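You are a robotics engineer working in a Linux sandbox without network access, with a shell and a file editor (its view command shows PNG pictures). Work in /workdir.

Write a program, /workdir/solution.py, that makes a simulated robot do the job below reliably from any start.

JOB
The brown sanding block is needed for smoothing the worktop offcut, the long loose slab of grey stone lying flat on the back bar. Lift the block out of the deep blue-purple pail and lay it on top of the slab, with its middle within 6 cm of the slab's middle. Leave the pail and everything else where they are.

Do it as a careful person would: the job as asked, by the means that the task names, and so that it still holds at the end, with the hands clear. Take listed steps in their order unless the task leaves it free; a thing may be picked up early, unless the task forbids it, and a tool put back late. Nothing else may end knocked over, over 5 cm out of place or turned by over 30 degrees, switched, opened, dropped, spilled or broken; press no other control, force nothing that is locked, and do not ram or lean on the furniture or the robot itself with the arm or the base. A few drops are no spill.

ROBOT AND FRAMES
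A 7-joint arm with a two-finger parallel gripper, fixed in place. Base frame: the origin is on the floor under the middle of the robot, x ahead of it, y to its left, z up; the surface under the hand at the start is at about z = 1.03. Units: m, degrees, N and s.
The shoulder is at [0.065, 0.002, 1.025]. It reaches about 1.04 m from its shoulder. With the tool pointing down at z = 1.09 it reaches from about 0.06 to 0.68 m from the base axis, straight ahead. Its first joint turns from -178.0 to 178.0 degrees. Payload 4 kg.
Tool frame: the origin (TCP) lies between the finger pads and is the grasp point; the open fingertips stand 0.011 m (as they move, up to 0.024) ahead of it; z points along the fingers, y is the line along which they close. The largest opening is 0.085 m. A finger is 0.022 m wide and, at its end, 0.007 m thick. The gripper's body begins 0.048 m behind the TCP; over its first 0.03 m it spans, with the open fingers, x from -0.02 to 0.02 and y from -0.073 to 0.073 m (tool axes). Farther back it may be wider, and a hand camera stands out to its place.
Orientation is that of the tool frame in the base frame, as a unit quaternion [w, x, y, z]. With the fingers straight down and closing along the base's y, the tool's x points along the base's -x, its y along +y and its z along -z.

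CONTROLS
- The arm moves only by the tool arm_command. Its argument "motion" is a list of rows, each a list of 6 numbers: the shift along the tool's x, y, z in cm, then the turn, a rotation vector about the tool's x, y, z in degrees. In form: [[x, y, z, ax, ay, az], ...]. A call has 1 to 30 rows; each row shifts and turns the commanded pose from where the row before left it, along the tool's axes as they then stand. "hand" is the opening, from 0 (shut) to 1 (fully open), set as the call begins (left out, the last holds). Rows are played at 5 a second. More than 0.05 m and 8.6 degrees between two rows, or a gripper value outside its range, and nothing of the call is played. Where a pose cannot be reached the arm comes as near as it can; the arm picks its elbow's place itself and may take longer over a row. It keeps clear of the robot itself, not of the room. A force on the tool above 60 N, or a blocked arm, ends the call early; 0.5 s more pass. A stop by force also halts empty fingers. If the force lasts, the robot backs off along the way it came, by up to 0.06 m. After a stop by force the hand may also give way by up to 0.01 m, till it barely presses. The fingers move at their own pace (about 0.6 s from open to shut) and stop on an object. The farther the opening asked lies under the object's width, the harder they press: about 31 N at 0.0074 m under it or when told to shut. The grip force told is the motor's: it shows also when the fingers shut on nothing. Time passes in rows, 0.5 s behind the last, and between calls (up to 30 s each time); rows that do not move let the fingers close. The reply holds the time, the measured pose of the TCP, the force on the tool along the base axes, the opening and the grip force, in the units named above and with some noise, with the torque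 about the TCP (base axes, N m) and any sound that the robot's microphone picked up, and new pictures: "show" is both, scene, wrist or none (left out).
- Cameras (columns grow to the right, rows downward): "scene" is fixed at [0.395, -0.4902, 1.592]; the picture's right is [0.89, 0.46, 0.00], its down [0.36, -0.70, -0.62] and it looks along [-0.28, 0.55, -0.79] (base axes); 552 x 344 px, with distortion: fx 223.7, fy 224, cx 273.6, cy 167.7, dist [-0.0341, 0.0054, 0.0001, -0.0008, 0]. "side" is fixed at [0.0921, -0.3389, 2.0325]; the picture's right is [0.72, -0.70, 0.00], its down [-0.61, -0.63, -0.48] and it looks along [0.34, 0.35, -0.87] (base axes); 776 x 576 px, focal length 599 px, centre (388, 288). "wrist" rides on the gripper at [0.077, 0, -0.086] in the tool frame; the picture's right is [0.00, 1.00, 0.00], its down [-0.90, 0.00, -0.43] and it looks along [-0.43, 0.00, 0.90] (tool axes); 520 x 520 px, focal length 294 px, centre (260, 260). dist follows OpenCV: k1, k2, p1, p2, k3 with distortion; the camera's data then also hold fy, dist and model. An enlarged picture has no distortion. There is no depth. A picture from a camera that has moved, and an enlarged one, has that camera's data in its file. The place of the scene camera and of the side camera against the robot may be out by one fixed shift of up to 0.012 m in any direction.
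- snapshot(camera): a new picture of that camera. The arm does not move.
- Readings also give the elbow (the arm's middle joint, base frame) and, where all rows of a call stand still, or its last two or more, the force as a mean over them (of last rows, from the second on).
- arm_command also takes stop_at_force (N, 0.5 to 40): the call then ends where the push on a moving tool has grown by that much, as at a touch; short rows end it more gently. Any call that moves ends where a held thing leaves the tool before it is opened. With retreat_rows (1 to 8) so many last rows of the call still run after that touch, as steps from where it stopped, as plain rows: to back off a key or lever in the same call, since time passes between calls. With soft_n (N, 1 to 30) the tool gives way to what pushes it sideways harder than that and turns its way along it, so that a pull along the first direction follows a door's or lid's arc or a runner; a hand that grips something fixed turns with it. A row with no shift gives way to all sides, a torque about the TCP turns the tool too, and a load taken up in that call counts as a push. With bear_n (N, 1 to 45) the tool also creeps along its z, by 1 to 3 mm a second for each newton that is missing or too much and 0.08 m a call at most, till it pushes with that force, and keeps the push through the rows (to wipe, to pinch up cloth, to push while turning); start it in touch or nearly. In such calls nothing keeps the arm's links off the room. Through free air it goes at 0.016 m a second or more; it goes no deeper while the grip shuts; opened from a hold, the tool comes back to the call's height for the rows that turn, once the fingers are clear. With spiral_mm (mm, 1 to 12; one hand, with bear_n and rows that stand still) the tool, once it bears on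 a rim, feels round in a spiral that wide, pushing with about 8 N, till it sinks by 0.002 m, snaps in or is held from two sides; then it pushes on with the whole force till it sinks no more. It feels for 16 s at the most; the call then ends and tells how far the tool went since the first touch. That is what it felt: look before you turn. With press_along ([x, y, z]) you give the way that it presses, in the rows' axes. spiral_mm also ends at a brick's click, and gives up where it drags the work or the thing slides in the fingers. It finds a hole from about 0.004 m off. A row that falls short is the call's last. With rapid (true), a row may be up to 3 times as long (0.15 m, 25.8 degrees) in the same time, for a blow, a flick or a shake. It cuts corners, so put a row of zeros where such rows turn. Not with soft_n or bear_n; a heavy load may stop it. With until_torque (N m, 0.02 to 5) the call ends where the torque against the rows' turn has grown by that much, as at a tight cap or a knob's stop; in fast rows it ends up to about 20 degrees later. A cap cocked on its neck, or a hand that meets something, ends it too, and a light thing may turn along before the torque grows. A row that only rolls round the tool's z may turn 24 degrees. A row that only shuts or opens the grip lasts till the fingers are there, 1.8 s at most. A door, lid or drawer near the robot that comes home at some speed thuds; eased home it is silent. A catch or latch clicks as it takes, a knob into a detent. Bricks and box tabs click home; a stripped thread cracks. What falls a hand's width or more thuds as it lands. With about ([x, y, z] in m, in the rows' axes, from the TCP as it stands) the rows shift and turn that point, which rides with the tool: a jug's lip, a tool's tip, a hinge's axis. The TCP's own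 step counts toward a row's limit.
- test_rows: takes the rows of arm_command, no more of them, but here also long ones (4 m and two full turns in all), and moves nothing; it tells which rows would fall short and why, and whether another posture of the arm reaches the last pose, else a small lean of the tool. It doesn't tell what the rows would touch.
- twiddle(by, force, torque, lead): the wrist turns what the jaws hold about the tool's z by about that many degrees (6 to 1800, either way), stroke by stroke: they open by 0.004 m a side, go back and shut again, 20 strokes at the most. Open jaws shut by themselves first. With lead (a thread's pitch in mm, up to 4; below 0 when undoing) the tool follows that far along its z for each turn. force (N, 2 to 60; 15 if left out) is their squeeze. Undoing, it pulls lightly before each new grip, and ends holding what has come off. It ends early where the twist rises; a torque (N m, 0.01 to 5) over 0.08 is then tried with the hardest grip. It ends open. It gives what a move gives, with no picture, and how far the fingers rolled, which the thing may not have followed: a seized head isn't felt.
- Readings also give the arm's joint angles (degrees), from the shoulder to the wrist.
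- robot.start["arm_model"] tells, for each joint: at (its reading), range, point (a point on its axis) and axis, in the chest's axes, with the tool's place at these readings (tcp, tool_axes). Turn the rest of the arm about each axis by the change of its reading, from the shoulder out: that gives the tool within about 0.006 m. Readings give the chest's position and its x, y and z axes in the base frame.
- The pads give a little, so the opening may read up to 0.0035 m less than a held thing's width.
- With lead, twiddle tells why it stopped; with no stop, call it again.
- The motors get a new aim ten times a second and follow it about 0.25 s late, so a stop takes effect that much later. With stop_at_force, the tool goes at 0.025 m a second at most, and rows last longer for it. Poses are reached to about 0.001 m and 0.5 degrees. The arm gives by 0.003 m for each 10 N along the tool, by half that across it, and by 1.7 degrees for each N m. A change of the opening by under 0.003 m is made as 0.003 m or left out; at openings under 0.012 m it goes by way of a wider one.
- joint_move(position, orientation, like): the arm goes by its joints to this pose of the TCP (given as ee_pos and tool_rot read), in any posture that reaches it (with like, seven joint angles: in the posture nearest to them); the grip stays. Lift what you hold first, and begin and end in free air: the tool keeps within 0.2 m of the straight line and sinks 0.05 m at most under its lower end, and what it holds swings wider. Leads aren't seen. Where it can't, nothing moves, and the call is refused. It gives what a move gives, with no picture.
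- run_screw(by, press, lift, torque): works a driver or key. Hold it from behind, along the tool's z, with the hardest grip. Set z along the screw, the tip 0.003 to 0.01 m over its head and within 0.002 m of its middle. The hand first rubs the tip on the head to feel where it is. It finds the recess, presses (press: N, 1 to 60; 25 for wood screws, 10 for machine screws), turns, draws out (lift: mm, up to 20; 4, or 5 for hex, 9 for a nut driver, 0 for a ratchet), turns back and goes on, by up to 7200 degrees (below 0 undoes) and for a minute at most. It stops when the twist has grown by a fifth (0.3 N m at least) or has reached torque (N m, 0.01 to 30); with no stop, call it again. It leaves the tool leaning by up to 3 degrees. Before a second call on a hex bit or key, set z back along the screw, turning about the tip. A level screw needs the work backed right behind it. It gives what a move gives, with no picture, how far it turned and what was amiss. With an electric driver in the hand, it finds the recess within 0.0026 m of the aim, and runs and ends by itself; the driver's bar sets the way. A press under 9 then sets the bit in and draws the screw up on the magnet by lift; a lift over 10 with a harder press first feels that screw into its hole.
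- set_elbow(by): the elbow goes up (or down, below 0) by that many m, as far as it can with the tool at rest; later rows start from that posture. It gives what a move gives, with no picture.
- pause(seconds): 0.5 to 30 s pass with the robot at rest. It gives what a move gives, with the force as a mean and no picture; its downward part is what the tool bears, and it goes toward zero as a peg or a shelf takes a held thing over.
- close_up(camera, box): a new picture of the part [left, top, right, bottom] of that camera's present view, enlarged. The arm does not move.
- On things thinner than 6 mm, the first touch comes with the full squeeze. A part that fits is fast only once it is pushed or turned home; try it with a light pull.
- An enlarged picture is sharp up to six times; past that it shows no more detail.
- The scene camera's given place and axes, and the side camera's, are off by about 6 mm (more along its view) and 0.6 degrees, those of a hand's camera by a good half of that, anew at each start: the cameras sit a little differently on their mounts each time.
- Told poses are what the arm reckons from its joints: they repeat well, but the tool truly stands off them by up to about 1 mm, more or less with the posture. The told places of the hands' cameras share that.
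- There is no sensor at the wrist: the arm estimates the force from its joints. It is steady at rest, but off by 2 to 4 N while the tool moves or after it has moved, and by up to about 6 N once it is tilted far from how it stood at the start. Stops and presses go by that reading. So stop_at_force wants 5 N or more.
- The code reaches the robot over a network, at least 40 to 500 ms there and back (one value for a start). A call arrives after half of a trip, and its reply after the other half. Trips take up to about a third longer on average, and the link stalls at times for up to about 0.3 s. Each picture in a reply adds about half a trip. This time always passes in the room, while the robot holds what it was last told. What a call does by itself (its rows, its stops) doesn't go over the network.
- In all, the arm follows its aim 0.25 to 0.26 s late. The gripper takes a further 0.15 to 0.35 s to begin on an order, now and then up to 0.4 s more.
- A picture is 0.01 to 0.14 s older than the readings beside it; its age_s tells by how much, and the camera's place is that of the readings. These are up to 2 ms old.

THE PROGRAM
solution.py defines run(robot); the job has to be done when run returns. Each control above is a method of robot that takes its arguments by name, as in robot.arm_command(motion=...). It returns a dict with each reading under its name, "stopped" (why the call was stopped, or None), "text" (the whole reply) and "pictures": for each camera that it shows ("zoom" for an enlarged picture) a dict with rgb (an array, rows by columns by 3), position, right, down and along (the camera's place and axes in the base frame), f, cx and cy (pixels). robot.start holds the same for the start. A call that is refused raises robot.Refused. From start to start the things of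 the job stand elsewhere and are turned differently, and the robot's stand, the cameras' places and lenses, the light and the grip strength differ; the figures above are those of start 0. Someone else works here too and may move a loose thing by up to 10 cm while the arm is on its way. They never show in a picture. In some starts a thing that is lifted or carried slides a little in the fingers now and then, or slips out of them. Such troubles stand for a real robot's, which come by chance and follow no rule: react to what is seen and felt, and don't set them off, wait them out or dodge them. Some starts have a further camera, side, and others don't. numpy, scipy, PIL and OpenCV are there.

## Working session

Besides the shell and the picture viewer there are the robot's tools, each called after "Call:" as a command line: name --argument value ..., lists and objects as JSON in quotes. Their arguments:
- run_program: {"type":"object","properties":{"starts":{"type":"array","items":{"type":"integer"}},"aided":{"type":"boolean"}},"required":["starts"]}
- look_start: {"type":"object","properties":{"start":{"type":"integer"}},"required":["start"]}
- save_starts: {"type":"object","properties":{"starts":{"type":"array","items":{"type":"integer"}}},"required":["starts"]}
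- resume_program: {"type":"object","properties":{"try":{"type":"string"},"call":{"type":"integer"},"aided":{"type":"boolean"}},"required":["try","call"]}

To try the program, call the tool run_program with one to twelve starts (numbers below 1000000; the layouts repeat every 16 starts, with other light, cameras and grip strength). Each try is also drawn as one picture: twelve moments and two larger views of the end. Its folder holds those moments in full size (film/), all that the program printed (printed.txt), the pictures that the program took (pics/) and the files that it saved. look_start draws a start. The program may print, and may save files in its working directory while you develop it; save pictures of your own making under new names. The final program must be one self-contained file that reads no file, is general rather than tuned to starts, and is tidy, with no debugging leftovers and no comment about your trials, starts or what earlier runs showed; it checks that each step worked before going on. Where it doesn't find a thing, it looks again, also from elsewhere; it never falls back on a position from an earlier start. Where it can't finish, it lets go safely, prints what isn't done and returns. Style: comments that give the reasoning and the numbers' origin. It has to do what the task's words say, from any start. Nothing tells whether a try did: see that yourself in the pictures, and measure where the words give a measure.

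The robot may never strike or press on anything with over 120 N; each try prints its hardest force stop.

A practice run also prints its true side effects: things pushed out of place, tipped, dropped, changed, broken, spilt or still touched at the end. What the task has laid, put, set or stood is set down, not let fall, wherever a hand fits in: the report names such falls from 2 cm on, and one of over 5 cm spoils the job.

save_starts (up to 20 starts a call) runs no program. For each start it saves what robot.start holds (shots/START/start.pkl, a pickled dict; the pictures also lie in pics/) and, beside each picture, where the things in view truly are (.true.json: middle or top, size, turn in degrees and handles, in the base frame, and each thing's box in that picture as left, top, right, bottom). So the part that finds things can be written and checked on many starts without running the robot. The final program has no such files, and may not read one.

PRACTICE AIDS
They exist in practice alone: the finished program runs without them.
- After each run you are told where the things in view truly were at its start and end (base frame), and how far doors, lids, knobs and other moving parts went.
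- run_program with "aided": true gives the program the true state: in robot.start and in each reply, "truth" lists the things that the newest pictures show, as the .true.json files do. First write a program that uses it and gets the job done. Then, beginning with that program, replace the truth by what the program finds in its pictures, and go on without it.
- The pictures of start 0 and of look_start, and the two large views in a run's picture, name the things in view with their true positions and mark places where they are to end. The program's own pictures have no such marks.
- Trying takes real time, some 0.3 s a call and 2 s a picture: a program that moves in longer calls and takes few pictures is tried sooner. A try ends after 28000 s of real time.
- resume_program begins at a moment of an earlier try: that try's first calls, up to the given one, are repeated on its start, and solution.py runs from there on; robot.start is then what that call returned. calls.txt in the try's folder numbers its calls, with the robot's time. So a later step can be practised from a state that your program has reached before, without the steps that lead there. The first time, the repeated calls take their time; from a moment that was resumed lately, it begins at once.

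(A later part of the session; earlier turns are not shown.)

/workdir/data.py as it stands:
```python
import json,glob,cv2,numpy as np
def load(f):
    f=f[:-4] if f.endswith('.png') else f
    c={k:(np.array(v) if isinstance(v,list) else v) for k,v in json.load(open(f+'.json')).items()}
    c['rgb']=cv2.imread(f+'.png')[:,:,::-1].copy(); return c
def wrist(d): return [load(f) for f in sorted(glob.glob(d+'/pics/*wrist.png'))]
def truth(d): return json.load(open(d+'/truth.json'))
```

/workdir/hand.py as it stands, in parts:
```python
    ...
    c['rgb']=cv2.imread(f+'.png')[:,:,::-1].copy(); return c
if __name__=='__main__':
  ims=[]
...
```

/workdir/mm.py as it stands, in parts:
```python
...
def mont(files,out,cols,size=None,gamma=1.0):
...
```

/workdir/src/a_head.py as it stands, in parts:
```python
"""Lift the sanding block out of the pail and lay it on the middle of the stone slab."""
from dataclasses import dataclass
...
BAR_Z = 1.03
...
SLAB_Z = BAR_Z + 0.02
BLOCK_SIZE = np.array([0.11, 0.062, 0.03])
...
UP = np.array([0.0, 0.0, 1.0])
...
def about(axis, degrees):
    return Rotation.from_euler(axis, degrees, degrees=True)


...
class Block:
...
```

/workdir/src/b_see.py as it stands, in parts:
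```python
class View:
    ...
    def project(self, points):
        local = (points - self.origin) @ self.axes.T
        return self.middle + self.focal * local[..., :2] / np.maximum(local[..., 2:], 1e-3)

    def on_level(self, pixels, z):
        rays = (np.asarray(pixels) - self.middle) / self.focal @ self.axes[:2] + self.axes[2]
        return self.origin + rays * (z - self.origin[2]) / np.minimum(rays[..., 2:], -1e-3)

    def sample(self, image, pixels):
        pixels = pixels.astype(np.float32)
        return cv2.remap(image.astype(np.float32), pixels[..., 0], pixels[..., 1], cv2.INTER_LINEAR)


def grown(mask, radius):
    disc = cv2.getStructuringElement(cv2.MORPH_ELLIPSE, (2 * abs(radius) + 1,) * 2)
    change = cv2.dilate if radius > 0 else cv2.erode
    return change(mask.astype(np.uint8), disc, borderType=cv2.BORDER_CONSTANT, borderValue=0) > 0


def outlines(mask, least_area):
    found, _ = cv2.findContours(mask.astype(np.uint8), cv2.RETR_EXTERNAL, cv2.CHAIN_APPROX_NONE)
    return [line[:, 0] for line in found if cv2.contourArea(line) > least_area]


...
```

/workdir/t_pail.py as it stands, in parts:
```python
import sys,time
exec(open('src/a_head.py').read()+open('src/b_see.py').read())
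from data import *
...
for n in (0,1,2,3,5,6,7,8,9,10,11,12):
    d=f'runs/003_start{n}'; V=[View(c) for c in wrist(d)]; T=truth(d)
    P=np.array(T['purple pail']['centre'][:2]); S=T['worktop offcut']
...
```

View /workdir/my/a.png

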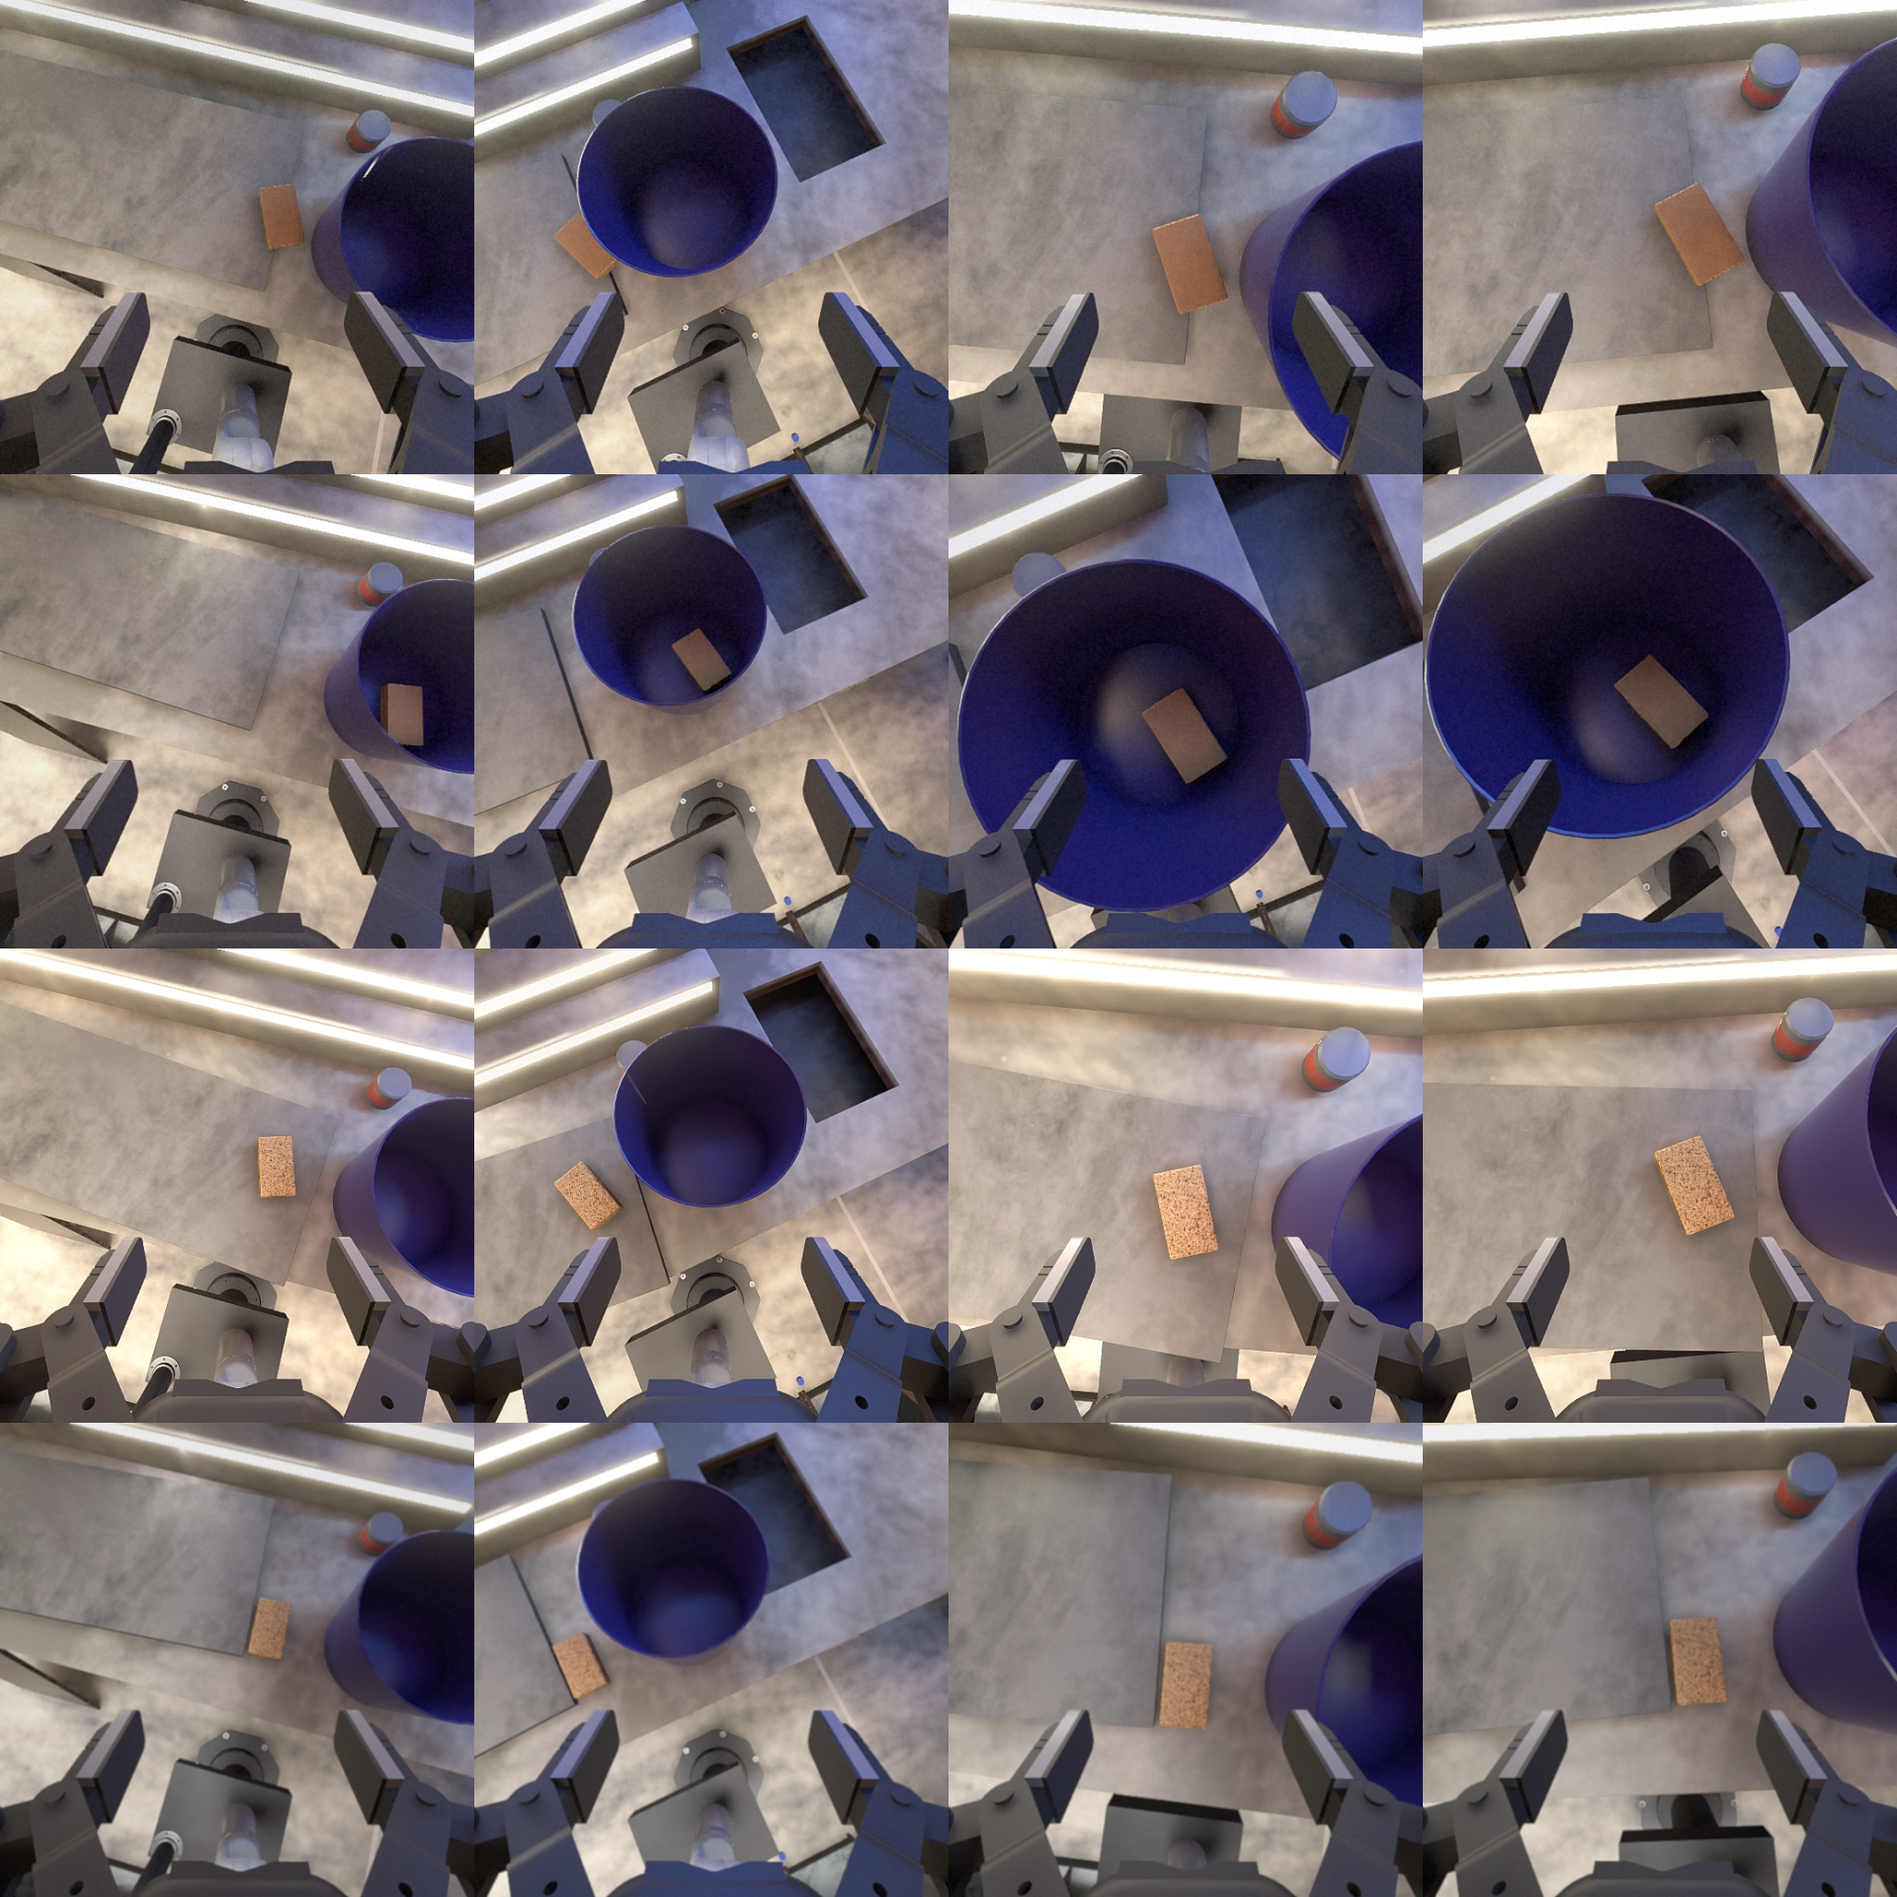

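```bash
cd /workdir/src; cat > b_block.py <<'E'


def brown_patches(view):
    cell, span = 0.003, 200
    steps = np.arange(-span, span + 1) * cell
    level = SLAB_Z + 0.02
    below = view.on_level(view.middle - [0, 0.2 * view.focal], level)
    points = below + np.stack(np.meshgrid(steps, steps, [0.0], indexing="ij"), -1)[:, :, 0]
    pixels = view.project(points)
    seen = view.sample(view.free, pixels) > 0.99
    image = view.sample(cv2.GaussianBlur(view.log, (0, 0), 1.0), pixels)
    brown = np.where(seen, image[..., 0] - image[..., 2], -1.0).astype(np.float32)
    disc = cv2.getStructuringElement(cv2.MORPH_ELLIPSE, (31, 31))
    raised = brown - np.maximum(cv2.morphologyEx(brown, cv2.MORPH_OPEN, disc), -0.1)
    patches = []
    for threshold in (0.15, 0.25, 0.4):
        mask = grown(grown(raised > threshold, -2), 2)
        for line in outlines(mask, 0.0012 / cell**2):
            (column, row), sides, angle = cv2.minAreaRect(line)
            centre = below + cell * np.array([row - span, column - span, 0.0])
            inner = cv2.fillPoly(np.zeros(mask.shape, np.uint8), [line], 1) > 0
            red, green, _ = np.median(image[inner], axis=0)
            fits = (0.05 < max(sides) * cell < 0.15 and min(sides) * cell < 0.095
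                    and cv2.contourArea(line) > 0.7 * sides[0] * sides[1] and 0.1 < red - green < 0.75)
            if fits:
                patches = [p for p in patches if np.linalg.norm(p[0] - centre) > 0.03]
                patches.append((centre, -angle + (90 if sides[0] > sides[1] else 0)))
    return patches


def top_edges(block):
    corners = np.array([[1, 1, 1], [-1, 1, 1], [-1, -1, 1], [1, -1, 1]]) * block.size / 2
    corners = block.centre + block.turn.apply(corners)
    along = np.linspace(0.08, 0.92, 32)[:, None]
    points = np.array([a + along * (b - a) for a, b in zip(corners, np.roll(corners, -1, 0))])
    outward = block.turn.apply([[0, 1, 0], [-1, 0, 0], [0, -1, 0], [1, 0, 0]])
    return points.reshape(16, 8, 3), np.repeat(outward, 4, axis=0)


def edge_marks(view, block, search):
    points, outward = top_edges(block)
    shifts = np.linspace(-search, search, 41)
    pixel = np.linalg.norm(block.centre - view.origin) / view.focal
    gap = max(1.5 * pixel, search / 6)

    def profile(image, extra):
        moved = points[:, :, None] + outward[:, None, None] * (shifts + extra)[:, None]
        return view.sample(image, view.project(moved.reshape(-1, len(shifts), 3))).reshape(16, 8, -1).mean(1)

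    tone = view.log @ np.float32([1.6, 0.0, -1.0])
    drop = profile(tone, -gap) - profile(tone, gap)
    best = np.argmax(drop * (1 - 0.3 * (shifts / search)**2), axis=1)
    seen = profile(view.free, 0.0)[np.arange(16), best] > 0.99
    marks = view.project(points.mean(1) + outward * shifts[best, None])
    return marks, seen, seen & (drop[np.arange(16), best] > 0.12)


def fit_block(views, guess, firm=False):
    def posed(change):
        return Block(guess.centre + change[:3], guess.turn * Rotation.from_rotvec(change[3:]), guess.size)

    def misses(change):
        points, _ = top_edges(posed(change))
        result = []
        for view, (marks, _, found) in zip(views, sightings):
            start, end = view.project(points[:, 0]), view.project(points[:, -1])
            normal = (end - start)[:, ::-1] * [1, -1] / np.linalg.norm(end - start, axis=1, keepdims=True)
            result.append(((marks - start) * normal).sum(1) * found)
        return np.concatenate(result)

    pull = np.array([1, 1, 1e4, 1e3, 1e3, 0.1] if firm else [1, 1, 30, 2, 2, 0.1])
    change = np.zeros(6)
    for search in (0.018, 0.012, 0.006, 0.004):
        sightings = [edge_marks(view, posed(change), search) for view in views]
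        change = least_squares(lambda c: np.r_[misses(c), pull * c], change, loss="soft_l1",
                               x_scale=[0.01] * 3 + [0.2] * 3).x
    seen, found = (np.concatenate([s[i] for s in sightings]) for i in (1, 2))
    block = posed(change)
    pixel = np.repeat([np.linalg.norm(block.centre - view.origin) / view.focal for view in views], 16)
    agree = (found & (np.abs(misses(change)) < np.maximum(1.2, 0.0012 / pixel))).reshape(-1, 4, 4)
    sides = agree.sum((0, 2)) / np.maximum(seen.reshape(-1, 4, 4).sum((0, 2)), 2)
    return block, (sides.mean() + sides.min()) / 2


def find_block(views):
    best, best_quality = None, 0.0
    for centre, yaw in brown_patches(views[-1]):
        for order in ((0, 1, 2), (0, 2, 1), (1, 2, 0)):
            size = BLOCK_SIZE[list(order)]
            top = views[-1].on_level(views[-1].project(centre), BAR_Z + 0.01 + size[2])
            block, quality = fit_block(views, Block(top - size[2] / 2 * UP, about("z", yaw), size))
            if quality > best_quality:
                best, best_quality = block, quality
    return best, best_quality
E
cd ..; cat > t_b.py <<'E'
import sys,time
exec(open('src/a_head.py').read()+open('src/b_see.py').read()+open('src/b_block.py').read())
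from data import *
np.set_printoptions(precision=3,suppress=True)
def rep(tag,V,b):
    t=time.time(); B,q=find_block(V)
    if B is None: print(tag,'none'); return
    ax=B.turn.apply([1,0,0]); yaw=np.degrees(np.arctan2(ax[1],ax[0])); tilt=np.degrees(np.arccos(B.turn.apply(UP)[2]))
    print(tag,np.round((B.centre-b['centre'])*1000),f"yaw {(yaw-b['yaw']+90)%180-90:.1f} tilt {tilt:.1f}/{b['tilt']} h {B.size[2]} q {q:.2f} n {len(brown_patches(V[-1]))} {time.time()-t:.1f}s")
if __name__=='__main__':
  for n in (0,1,2,3,5,6,7,8,9,10,11,12):
    d=f'runs/003_start{n}'; V=[View(c) for c in wrist(d)]; b=truth(d)['sanding block']
    rep(f'{n} sweep',V[4:5],b); rep(f'{n} both',V[4:6],b)
    print('    others',[ (len(brown_patches(v)),round(find_block([v])[1],2)) for v in V[2:4]])
  for n in (1,3,5,7,10):
    d=f'runs/006_start{n}'; V=[View(c) for c in wrist(d)]; b=truth(d)['sanding block']
    rep(f'{n} drop sweep15',V[3:4],b); rep(f'{n} drop sweep-25',V[4:5],b); rep(f'{n} drop one',V[5:6],b); rep(f'{n} drop both',V[5:7],b)
E
python3 t_b.py
```

```text
0 sweep [-10.  14.  31.] yaw -3.8 tilt 13.8/0 h 0.03 q 1.00 n 3 0.5s
0 both [ 0. -2. -4.] yaw 0.1 tilt 7.9/0 h 0.03 q 0.64 n 1 0.2s
    others [(0, 0.0), (0, 0.0)]
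1 sweep [-9.  6. 17.] yaw -0.4 tilt 1.3/0 h 0.03 q 1.00 n 2 0.3s
1 both [-3.  1. -1.] yaw 0.0 tilt 6.4/0 h 0.03 q 0.69 n 3 0.7s
    others [(1, np.float64(0.12)), (0, 0.0)]
2 sweep [-12.   0.   7.] yaw -0.1 tilt 3.5/0 h 0.03 q 1.00 n 1 0.2s
2 both [-5. -0. -7.] yaw -0.3 tilt 5.8/0 h 0.03 q 0.72 n 2 0.5s
    others [(0, 0.0), (0, 0.0)]
3 sweep [-16.   2.  30.] yaw 0.0 tilt 1.7/0 h 0.03 q 1.00 n 2 0.2s
3 both [  9.  -1. -18.] yaw -89.9 tilt 35.7/0 h 0.11 q 0.38 n 1 0.3s
    others [(1, 0.0), (0, 0.0)]
5 sweep [-9. -0. 22.] yaw 0.2 tilt 2.1/0 h 0.03 q 1.00 n 1 0.2s
5 both [-2. -3.  5.] yaw -0.1 tilt 5.6/0 h 0.03 q 0.67 n 2 0.6s
    others [(0, 0.0), (0, 0.0)]
6 sweep [-9. -2. 25.] yaw -0.6 tilt 5.0/0 h 0.03 q 1.00 n 4 0.5s
6 both [4. 4. 4.] yaw -0.5 tilt 8.5/0 h 0.03 q 0.58 n 1 0.3s
    others [(0, 0.0), (0, 0.0)]
7 sweep [-9.  5. 23.] yaw 0.5 tilt 3.9/0 h 0.03 q 1.00 n 1 0.2s
7 both [1. 2. 4.] yaw -0.2 tilt 7.7/0 h 0.03 q 0.91 n 3 1.4s
    others [(1, np.float64(0.12)), (0, 0.0)]
8 sweep [-18.   3.  22.] yaw 0.2 tilt 5.6/0 h 0.03 q 1.00 n 3 0.3s
8 both [ 299. -323.  -83.] yaw 84.8 tilt 18.7/0 h 0.062 q 0.79 n 2 0.5s
    others [(0, 0.0), (0, 0.0)]
9 sweep [-13.   6.  36.] yaw -1.4 tilt 5.1/0 h 0.03 q 1.00 n 4 0.4s
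9 both [-2. -2.  5.] yaw -0.3 tilt 6.8/0 h 0.03 q 0.64 n 2 0.5s
    others [(1, 0.0), (0, 0.0)]
10 sweep [-23.  10.  42.] yaw -0.8 tilt 4.2/0 h 0.03 q 0.84 n 3 0.4s
10 both [ 204. -205.   47.] yaw 81.0 tilt 29.9/0 h 0.062 q 0.69 n 2 0.5s
    others [(1, np.float64(0.19)), (0, 0.0)]
11 sweep [23.  8.  3.] yaw -73.3 tilt 38.7/0 h 0.03 q 0.38 n 2 0.2s
11 both [ 0. -3. -4.] yaw 0.1 tilt 8.8/0 h 0.03 q 0.77 n 1 0.2s
    others [(0, 0.0), (0, 0.0)]
12 sweep [-15.  -2.  31.] yaw -0.3 tilt 6.7/0 h 0.03 q 0.84 n 2 0.3s
12 both [1. 5. 4.] yaw -0.7 tilt 8.6/0 h 0.03 q 0.72 n 3 0.7s
    others [(0, 0.0), (0, 0.0)]
1 drop sweep15 [-54.  17.  25.] yaw -87.6 tilt 19.9/0 h 0.11 q 0.38 n 1 0.2s
1 drop sweep-25 [-2.  1. -1.] yaw 0.6 tilt 3.2/0 h 0.03 q 0.38 n 2 0.3s
1 drop one [-28. -37.  21.] yaw -81.2 tilt 34.0/0 h 0.11 q 0.38 n 2 0.3s
1 drop both [-3.  1. -5.] yaw -0.3 tilt 3.3/0 h 0.03 q 0.69 n 3 0.7s
3 drop sweep15 [-10.   1.  18.] yaw -0.2 tilt 2.5/0 h 0.03 q 1.00 n 1 0.2s
3 drop sweep-25 [-7. -3.  7.] yaw 1.3 tilt 5.3/0 h 0.03 q 0.38 n 2 0.3s
3 drop one [-0. -0.  5.] yaw -0.2 tilt 3.9/0 h 0.03 q 1.00 n 1 0.2s
3 drop both [-2. -0. -1.] yaw -0.3 tilt 2.8/0 h 0.03 q 1.00 n 1 0.3s
5 drop sweep15 [-6. -2. 18.] yaw -0.2 tilt 5.5/180 h 0.03 q 1.00 n 2 0.3s
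5 drop sweep-25 [-1.  7. -5.] yaw -8.5 tilt 11.8/180 h 0.03 q 0.38 n 1 0.2s
5 drop one [ 1. -3. 10.] yaw 0.0 tilt 5.9/180 h 0.03 q 1.00 n 2 0.4s
5 drop both [-1. -4.  1.] yaw 0.5 tilt 3.9/180 h 0.03 q 0.60 n 1 0.3s
7 drop sweep15 [-14.  26.  41.] yaw -4.7 tilt 18.1/180 h 0.03 q 0.84 n 2 0.3s
7 drop sweep-25 [-11.   6.  30.] yaw 0.0 tilt 3.3/180 h 0.03 q 1.00 n 1 0.2s
7 drop one [ 3.  2. 14.] yaw -0.2 tilt 9.9/180 h 0.03 q 1.00 n 1 0.2s
7 drop both [1. 2. 4.] yaw 0.6 tilt 2.1/180 h 0.03 q 0.62 n 1 0.3s
10 drop sweep15 [-7.  0. 17.] yaw -0.0 tilt 2.6/0 h 0.03 q 1.00 n 1 0.2s
10 drop sweep-25 [-7. -9. 16.] yaw 2.6 tilt 18.2/0 h 0.03 q 1.00 n 1 0.2s
10 drop one [ 2. -1.  3.] yaw -0.1 tilt 2.3/0 h 0.03 q 1.00 n 1 0.2s
10 drop both [ 2. -0.  1.] yaw -0.0 tilt 2.5/0 h 0.03 q 1.00 n 1 0.5s
```

```bash
cd /workdir; cat > viz.py <<'E'
import numpy as np,cv2
def crop(v,blocks,G,half=None,size=360,marks=None):
    c=v.project(blocks[0].centre); h=half or int(0.085*v.focal/np.linalg.norm(blocks[0].centre-v.origin))
    k=size/(2*h); M=np.array([[k,0,-k*(c[0]-h)],[0,k,-k*(c[1]-h)]])
    im=cv2.warpAffine((255*(v.rgb[:,:,::-1]/255.)**0.75).astype(np.uint8),M,(size,size),flags=cv2.INTER_CUBIC)
    for b,col in zip(blocks,((0,255,0),(0,255,255),(255,255,0))):
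        P=b.centre+b.turn.apply(np.array([[1,1,1],[-1,1,1],[-1,-1,1],[1,-1,1]])*b.size/2)
        u=v.project(P)@M[:,:2].T+M[:,2]
        cv2.polylines(im,[np.round(u*16).astype(np.int32)],True,col,1,cv2.LINE_AA,4)
    return im
E
cat > t_v.py <<'E'
from t_b import *; from viz import crop; from mm import mont
ims=[]
for d,ii in (('003_start3',(4,5)),('003_start6',(4,5)),('003_start10',(4,5)),('006_start1',(5,6)),('006_start5',(5,6)),('006_start7',(5,6))):
    d='runs/'+d; V=[View(c) for c in wrist(d)]; b=truth(d)['sanding block']; V=[V[i] for i in ii]
    Bt=Block(np.array(b['centre']),about('z',b['yaw']),BLOCK_SIZE); B,q=fit_block(V,Bt)
    ims+=[crop(v,[B,Bt],None) for v in V]
mont(ims,'my/a.png',4)
E
python3 t_v.py
```

```text
(no output)
```

View /workdir/my/a.png

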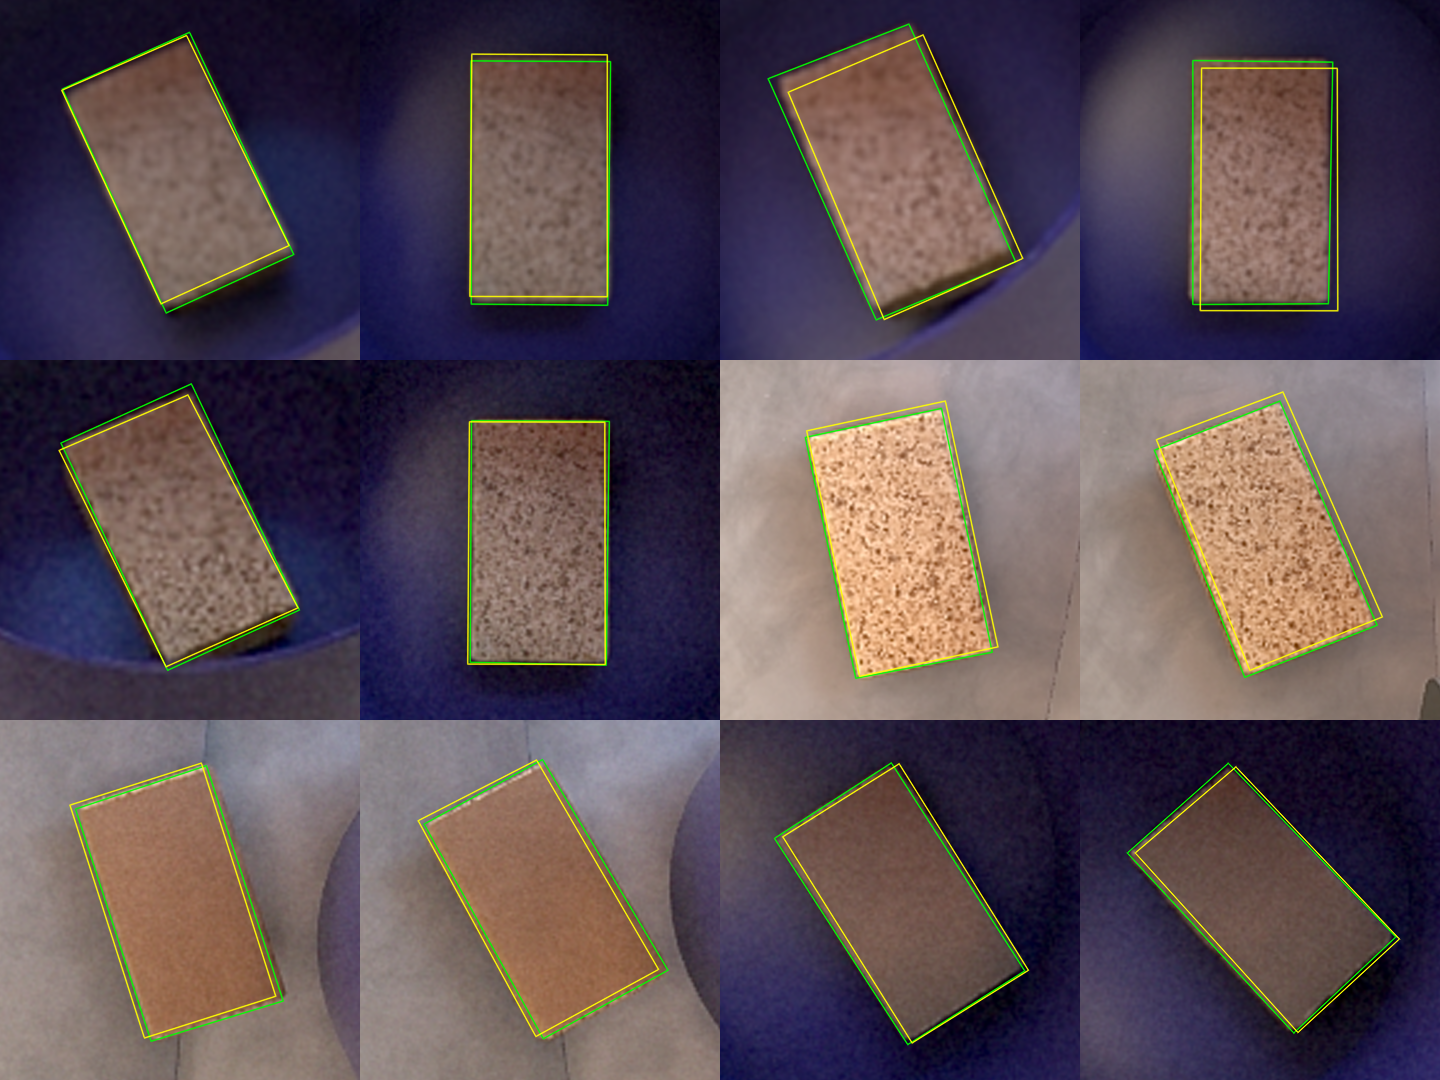

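```bash
cd /workdir/src; cat > b_block.py <<'E'


def brown_patches(view):
    cell, span = 0.003, 200
    steps = np.arange(-span, span + 1) * cell
    below = view.on_level(view.middle - [0, 0.2 * view.focal], SLAB_Z + 0.02)
    points = below + np.stack(np.meshgrid(steps, steps, [0.0], indexing="ij"), -1)[:, :, 0]
    pixels = view.project(points)
    seen = view.sample(view.free, pixels) > 0.99
    image = view.sample(cv2.GaussianBlur(view.log, (0, 0), 1.0), pixels)
    disc = cv2.getStructuringElement(cv2.MORPH_ELLIPSE, (33, 33))
    patches = []
    for red_weight, thresholds in ((1.0, (0.15, 0.25, 0.4, 0.6, 0.8)), (2.0, (0.4, 0.8, 1.3, 1.8))):
        brown = (red_weight * image[..., 0] - image[..., 2]) * seen - 9 * ~seen
        raised = cv2.morphologyEx(brown.astype(np.float32), cv2.MORPH_TOPHAT, disc)
        for threshold in thresholds:
            for line in outlines(grown(grown(raised > threshold, -2), 2), 0.0012 / cell**2):
                (column, row), sides, angle = cv2.minAreaRect(line)
                solid = cv2.contourArea(line) / (sides[0] * sides[1])
                red, green, blue = np.median(image[cv2.fillPoly(np.zeros(seen.shape, np.uint8), [line], 1) > 0], axis=0)
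                if (0.05 < max(sides) * cell < 0.15 and min(sides) * cell < 0.095 and solid > 0.7
                        and 0.05 < red - green < 0.75 and red > blue):
                    centre = below + cell * np.array([row - span, column - span, 0.0])
                    patches.append((solid, centre, -angle + (90 if sides[0] > sides[1] else 0)))
    distinct = []
    for _, centre, yaw in sorted(patches, key=lambda p: -p[0]):
        if all(np.linalg.norm(centre - other) > 0.012 for other, _ in distinct):
            distinct.append((centre, yaw))
    return distinct


def top_edges(block):
    corners = np.array([[1, 1, 1], [-1, 1, 1], [-1, -1, 1], [1, -1, 1]]) * block.size / 2
    corners = block.centre + block.turn.apply(corners)
    along = np.linspace(0.08, 0.92, 32)[:, None]
    points = np.array([a + along * (b - a) for a, b in zip(corners, np.roll(corners, -1, 0))])
    outward = block.turn.apply([[0, 1, 0], [-1, 0, 0], [0, -1, 0], [1, 0, 0]])
    return points.reshape(16, 8, 3), np.repeat(outward, 4, axis=0)


def edge_marks(view, block, search):
    points, outward = top_edges(block)
    shifts = np.linspace(-search, search, 41)
    sight = view.origin - points.mean(1)
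    pixel = np.linalg.norm(sight[0]) / view.focal
    gap = max(1.5 * pixel, search / 6, 0.0012)

    def profile(image, extra):
        moved = points[:, :, None] + outward[:, None, None] * (shifts + extra)[:, None]
        return view.sample(image, view.project(moved.reshape(128, len(shifts), 3))).reshape(16, 8, len(shifts), -1).mean(1)

    side_shows = (sight * outward).sum(1) / (sight @ block.turn.apply(UP)) * block.size[2] > 2.5 * pixel
    weights = np.where(side_shows[:, None], [1.0, 0.0, -0.2], [1.3, 0.0, -1.0])
    inner = profile(view.rgb, -gap)
    drop = ((inner - profile(view.rgb, gap)) * weights[:, None]).sum(-1)
    best = np.arange(16), np.argmax(drop * (1 - 0.3 * (shifts / search)**2), axis=1)
    seen = profile(view.free, 0.0)[best][:, 0] > 0.99
    marks = view.project(points.mean(1) + outward * shifts[best[1], None])
    return marks, seen, seen & (drop[best] > 0.1 * inner[best][:, 0] + 3)


def fit_block(views, guess, firm=False):
    def posed(change):
        return Block(guess.centre + change[:3], guess.turn * Rotation.from_rotvec(change[3:6]), guess.size)

    def misses(change):
        points, _ = top_edges(posed(change))
        result = []
        for view, (marks, _, found) in zip(views, sightings):
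            start, end = view.project(points[:, 0]), view.project(points[:, -1])
            normal = (end - start)[:, ::-1] * [1, -1] / np.linalg.norm(end - start, axis=1, keepdims=True)
            result.append((((marks - start) * normal).sum(1) - change[6]) * found)
        return np.concatenate(result)

    pull = np.array([1, 1, 1e4, 1e3, 1e3, 0.1, 1] if firm else [1, 1, 30, 2, 2, 0.1, 1.5])
    change = np.zeros(7)
    for search in (0.018, 0.012, 0.006, 0.004):
        sightings = [edge_marks(view, posed(change), search) for view in views]
        change = least_squares(lambda c: np.r_[misses(c), pull * c], change, loss="soft_l1",
                               x_scale=[0.01] * 3 + [0.2] * 3 + [5]).x
    seen, found = (np.concatenate([s[i] for s in sightings]) for i in (1, 2))
    block = posed(change)
    pixel = np.repeat([np.linalg.norm(block.centre - view.origin) / view.focal for view in views], 16)
    agree = (found & (np.abs(misses(change)) < np.maximum(1.3, 0.0015 / pixel))).reshape(-1, 4, 4)
    sides = agree.sum((0, 2)) / np.maximum(seen.reshape(-1, 4, 4).sum((0, 2)), 2)
    block.swell = change[6]
    return block, (sides.mean() + sides.min()) / 2


def find_block(views):
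    best, best_quality = None, 0.0
    for centre, yaw in brown_patches(views[-1]):
        for order in ((0, 1, 2), (0, 2, 1), (1, 2, 0)):
            size = BLOCK_SIZE[list(order)]
            top = views[-1].on_level(views[-1].project(centre), BAR_Z + 0.01 + size[2])
            block, quality = fit_block(views, Block(top - size[2] / 2 * UP, about("z", yaw), size))
            if quality > best_quality:
                best, best_quality = block, quality
    return best, best_quality
E
cd ..; sed -i 's/ q {q:.2f} n/ q {q:.2f} sw {B.swell:.1f} n/' t_b.py; python3 t_b.py
```

```text
0 sweep [-2.  0. -1.] yaw -0.8 tilt 0.6/0 h 0.03 q 1.00 sw 0.1 n 7 1.4s
0 both [-0. -2. -6.] yaw -0.3 tilt 1.5/0 h 0.03 q 1.00 sw -0.0 n 3 0.9s
    others [(1, np.float64(0.12)), (1, np.float64(0.29))]
1 sweep [-4.  5.  3.] yaw -0.4 tilt 2.8/0 h 0.03 q 1.00 sw 0.0 n 7 0.9s
1 both [-3.  1. -4.] yaw -0.4 tilt 3.2/0 h 0.03 q 1.00 sw 0.1 n 4 1.0s
    others [(1, np.float64(0.04)), (0, 0.0)]
2 sweep [-8.  1. -1.] yaw 0.4 tilt 2.1/0 h 0.03 q 1.00 sw 0.1 n 2 0.3s
2 both [-5. -1. -7.] yaw -0.0 tilt 2.5/0 h 0.03 q 1.00 sw -0.0 n 5 3.2s
    others [(2, np.float64(0.16)), (0, 0.0)]
3 sweep [-7.  1. 10.] yaw 0.3 tilt 1.9/0 h 0.03 q 1.00 sw -0.1 n 3 0.5s
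3 both [-2. -0. -1.] yaw 0.1 tilt 1.0/0 h 0.03 q 1.00 sw -0.4 n 4 1.7s
    others [(1, np.float64(0.12)), (1, 0.0)]
5 sweep [-4. -1.  8.] yaw 0.5 tilt 1.6/0 h 0.03 q 1.00 sw -0.0 n 4 0.8s
5 both [-2. -3.  2.] yaw 0.3 tilt 3.4/0 h 0.03 q 1.00 sw -0.3 n 4 1.2s
    others [(1, np.float64(0.12)), (0, 0.0)]
6 sweep [2. 1. 8.] yaw 0.1 tilt 1.7/0 h 0.03 q 1.00 sw -0.0 n 6 0.8s
6 both [4. 4. 3.] yaw -0.2 tilt 1.9/0 h 0.03 q 1.00 sw -0.1 n 2 0.5s
    others [(2, np.float64(0.17)), (1, np.float64(0.12))]
7 sweep [-0.  4.  7.] yaw 0.3 tilt 1.5/0 h 0.03 q 1.00 sw -0.0 n 4 0.8s
7 both [0. 2. 4.] yaw 0.0 tilt 1.0/0 h 0.03 q 1.00 sw 0.0 n 4 2.0s
    others [(1, 0.0), (0, 0.0)]
8 sweep [-6.  1.  4.] yaw -0.5 tilt 2.3/0 h 0.03 q 1.00 sw 0.0 n 5 0.7s
8 both [-2.  0. -3.] yaw -0.3 tilt 1.1/0 h 0.03 q 1.00 sw -0.1 n 4 1.4s
    others [(1, np.float64(0.12)), (1, np.float64(0.16))]
9 sweep [-6.  2. 12.] yaw -0.9 tilt 3.4/0 h 0.03 q 1.00 sw -0.1 n 4 0.6s
9 both [-2. -2. -3.] yaw -0.4 tilt 2.4/0 h 0.03 q 1.00 sw -0.4 n 3 1.1s
    others [(3, np.float64(0.31)), (1, np.float64(0.22))]
10 sweep [-5.  2. 13.] yaw -0.8 tilt 3.6/0 h 0.03 q 1.00 sw -0.1 n 3 0.5s
10 both [ 1. -2.  0.] yaw -0.4 tilt 3.7/0 h 0.03 q 1.00 sw -0.2 n 4 2.0s
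    others [(2, np.float64(0.19)), (0, 0.0)]
11 sweep [-3. -1.  1.] yaw 0.2 tilt 2.3/0 h 0.03 q 1.00 sw 0.0 n 8 1.1s
11 both [-0. -3. -5.] yaw -0.1 tilt 3.5/0 h 0.03 q 1.00 sw 0.0 n 2 0.8s
    others [(0, 0.0), (0, 0.0)]
12 sweep [0. 3. 7.] yaw 0.1 tilt 1.6/0 h 0.03 q 1.00 sw -0.0 n 3 0.6s
12 both [1. 5. 4.] yaw -0.2 tilt 2.3/0 h 0.03 q 1.00 sw 0.2 n 6 1.2s
    others [(1, np.float64(0.17)), (1, np.float64(0.12))]
1 drop sweep15 [-6.  4.  2.] yaw -0.6 tilt 3.5/0 h 0.03 q 1.00 sw -0.1 n 4 0.7s
1 drop sweep-25 [ 211. -483.    4.] yaw 67.4 tilt 18.1/0 h 0.062 q 0.38 sw 0.1 n 4 0.7s
1 drop one [-3.  1. -6.] yaw -0.5 tilt 1.4/0 h 0.03 q 1.00 sw 0.0 n 2 0.4s
1 drop both [-3.  0. -6.] yaw -0.4 tilt 3.3/0 h 0.03 q 1.00 sw -0.1 n 3 0.7s
3 drop sweep15 [-5. -0.  6.] yaw -0.2 tilt 1.8/0 h 0.03 q 1.00 sw 0.0 n 3 0.5s
3 drop sweep-25 [-57. -37.  50.] yaw 62.2 tilt nan/0 h 0.11 q 0.16 sw 0.0 n 3 0.5s
3 drop one [-1. -0.  1.] yaw -0.3 tilt 0.8/0 h 0.03 q 1.00 sw 0.0 n 3 0.5s
3 drop both [-2. -0. -6.] yaw -0.3 tilt 1.2/0 h 0.03 q 1.00 sw -0.6 n 2 0.6s
5 drop sweep15 [-3. -3. 10.] yaw -0.1 tilt 4.8/180 h 0.03 q 1.00 sw -0.2 n 5 0.9s
5 drop sweep-25 [ 247. -462.  -14.] yaw 58.5 tilt 34.4/180 h 0.03 q 0.50 sw 0.1 n 3 0.4s
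5 drop one [ 1. -3.  9.] yaw -0.2 tilt 4.3/180 h 0.03 q 1.00 sw -0.1 n 3 0.6s
5 drop both [-1. -4. -5.] yaw 0.1 tilt 3.5/180 h 0.03 q 1.00 sw -1.3 n 2 0.6s
7 drop sweep15 [-2.  6.  8.] yaw -1.0 tilt 3.0/180 h 0.03 q 1.00 sw -0.0 n 3 0.5s
7 drop sweep-25 [-4.  5. 14.] yaw -0.2 tilt 6.0/180 h 0.03 q 1.00 sw -0.1 n 2 0.3s
7 drop one [3. 3. 6.] yaw 0.0 tilt 8.0/180 h 0.03 q 1.00 sw -0.1 n 3 0.5s
7 drop both [ 2.  2. -1.] yaw 0.6 tilt 0.9/180 h 0.03 q 1.00 sw -0.5 n 5 1.5s
10 drop sweep15 [0. 0. 4.] yaw 0.1 tilt 2.3/0 h 0.03 q 1.00 sw -0.1 n 3 0.5s
10 drop sweep-25 [ 1. -1.  1.] yaw -0.9 tilt 1.3/0 h 0.03 q 1.00 sw -0.1 n 3 0.5s
10 drop one [ 2. -1.  0.] yaw -0.1 tilt 1.6/0 h 0.03 q 1.00 sw -0.0 n 1 0.3s
10 drop both [ 2. -0. -2.] yaw -0.0 tilt 2.0/0 h 0.03 q 1.00 sw -0.3 n 3 0.7s/workdir/t_b.py:8: RuntimeWarning: invalid value encountered in arccos
  ax=B.turn.apply([1,0,0]); yaw=np.degrees(np.arctan2(ax[1],ax[0])); tilt=np.degrees(np.arccos(B.turn.apply(UP)[2]))
```

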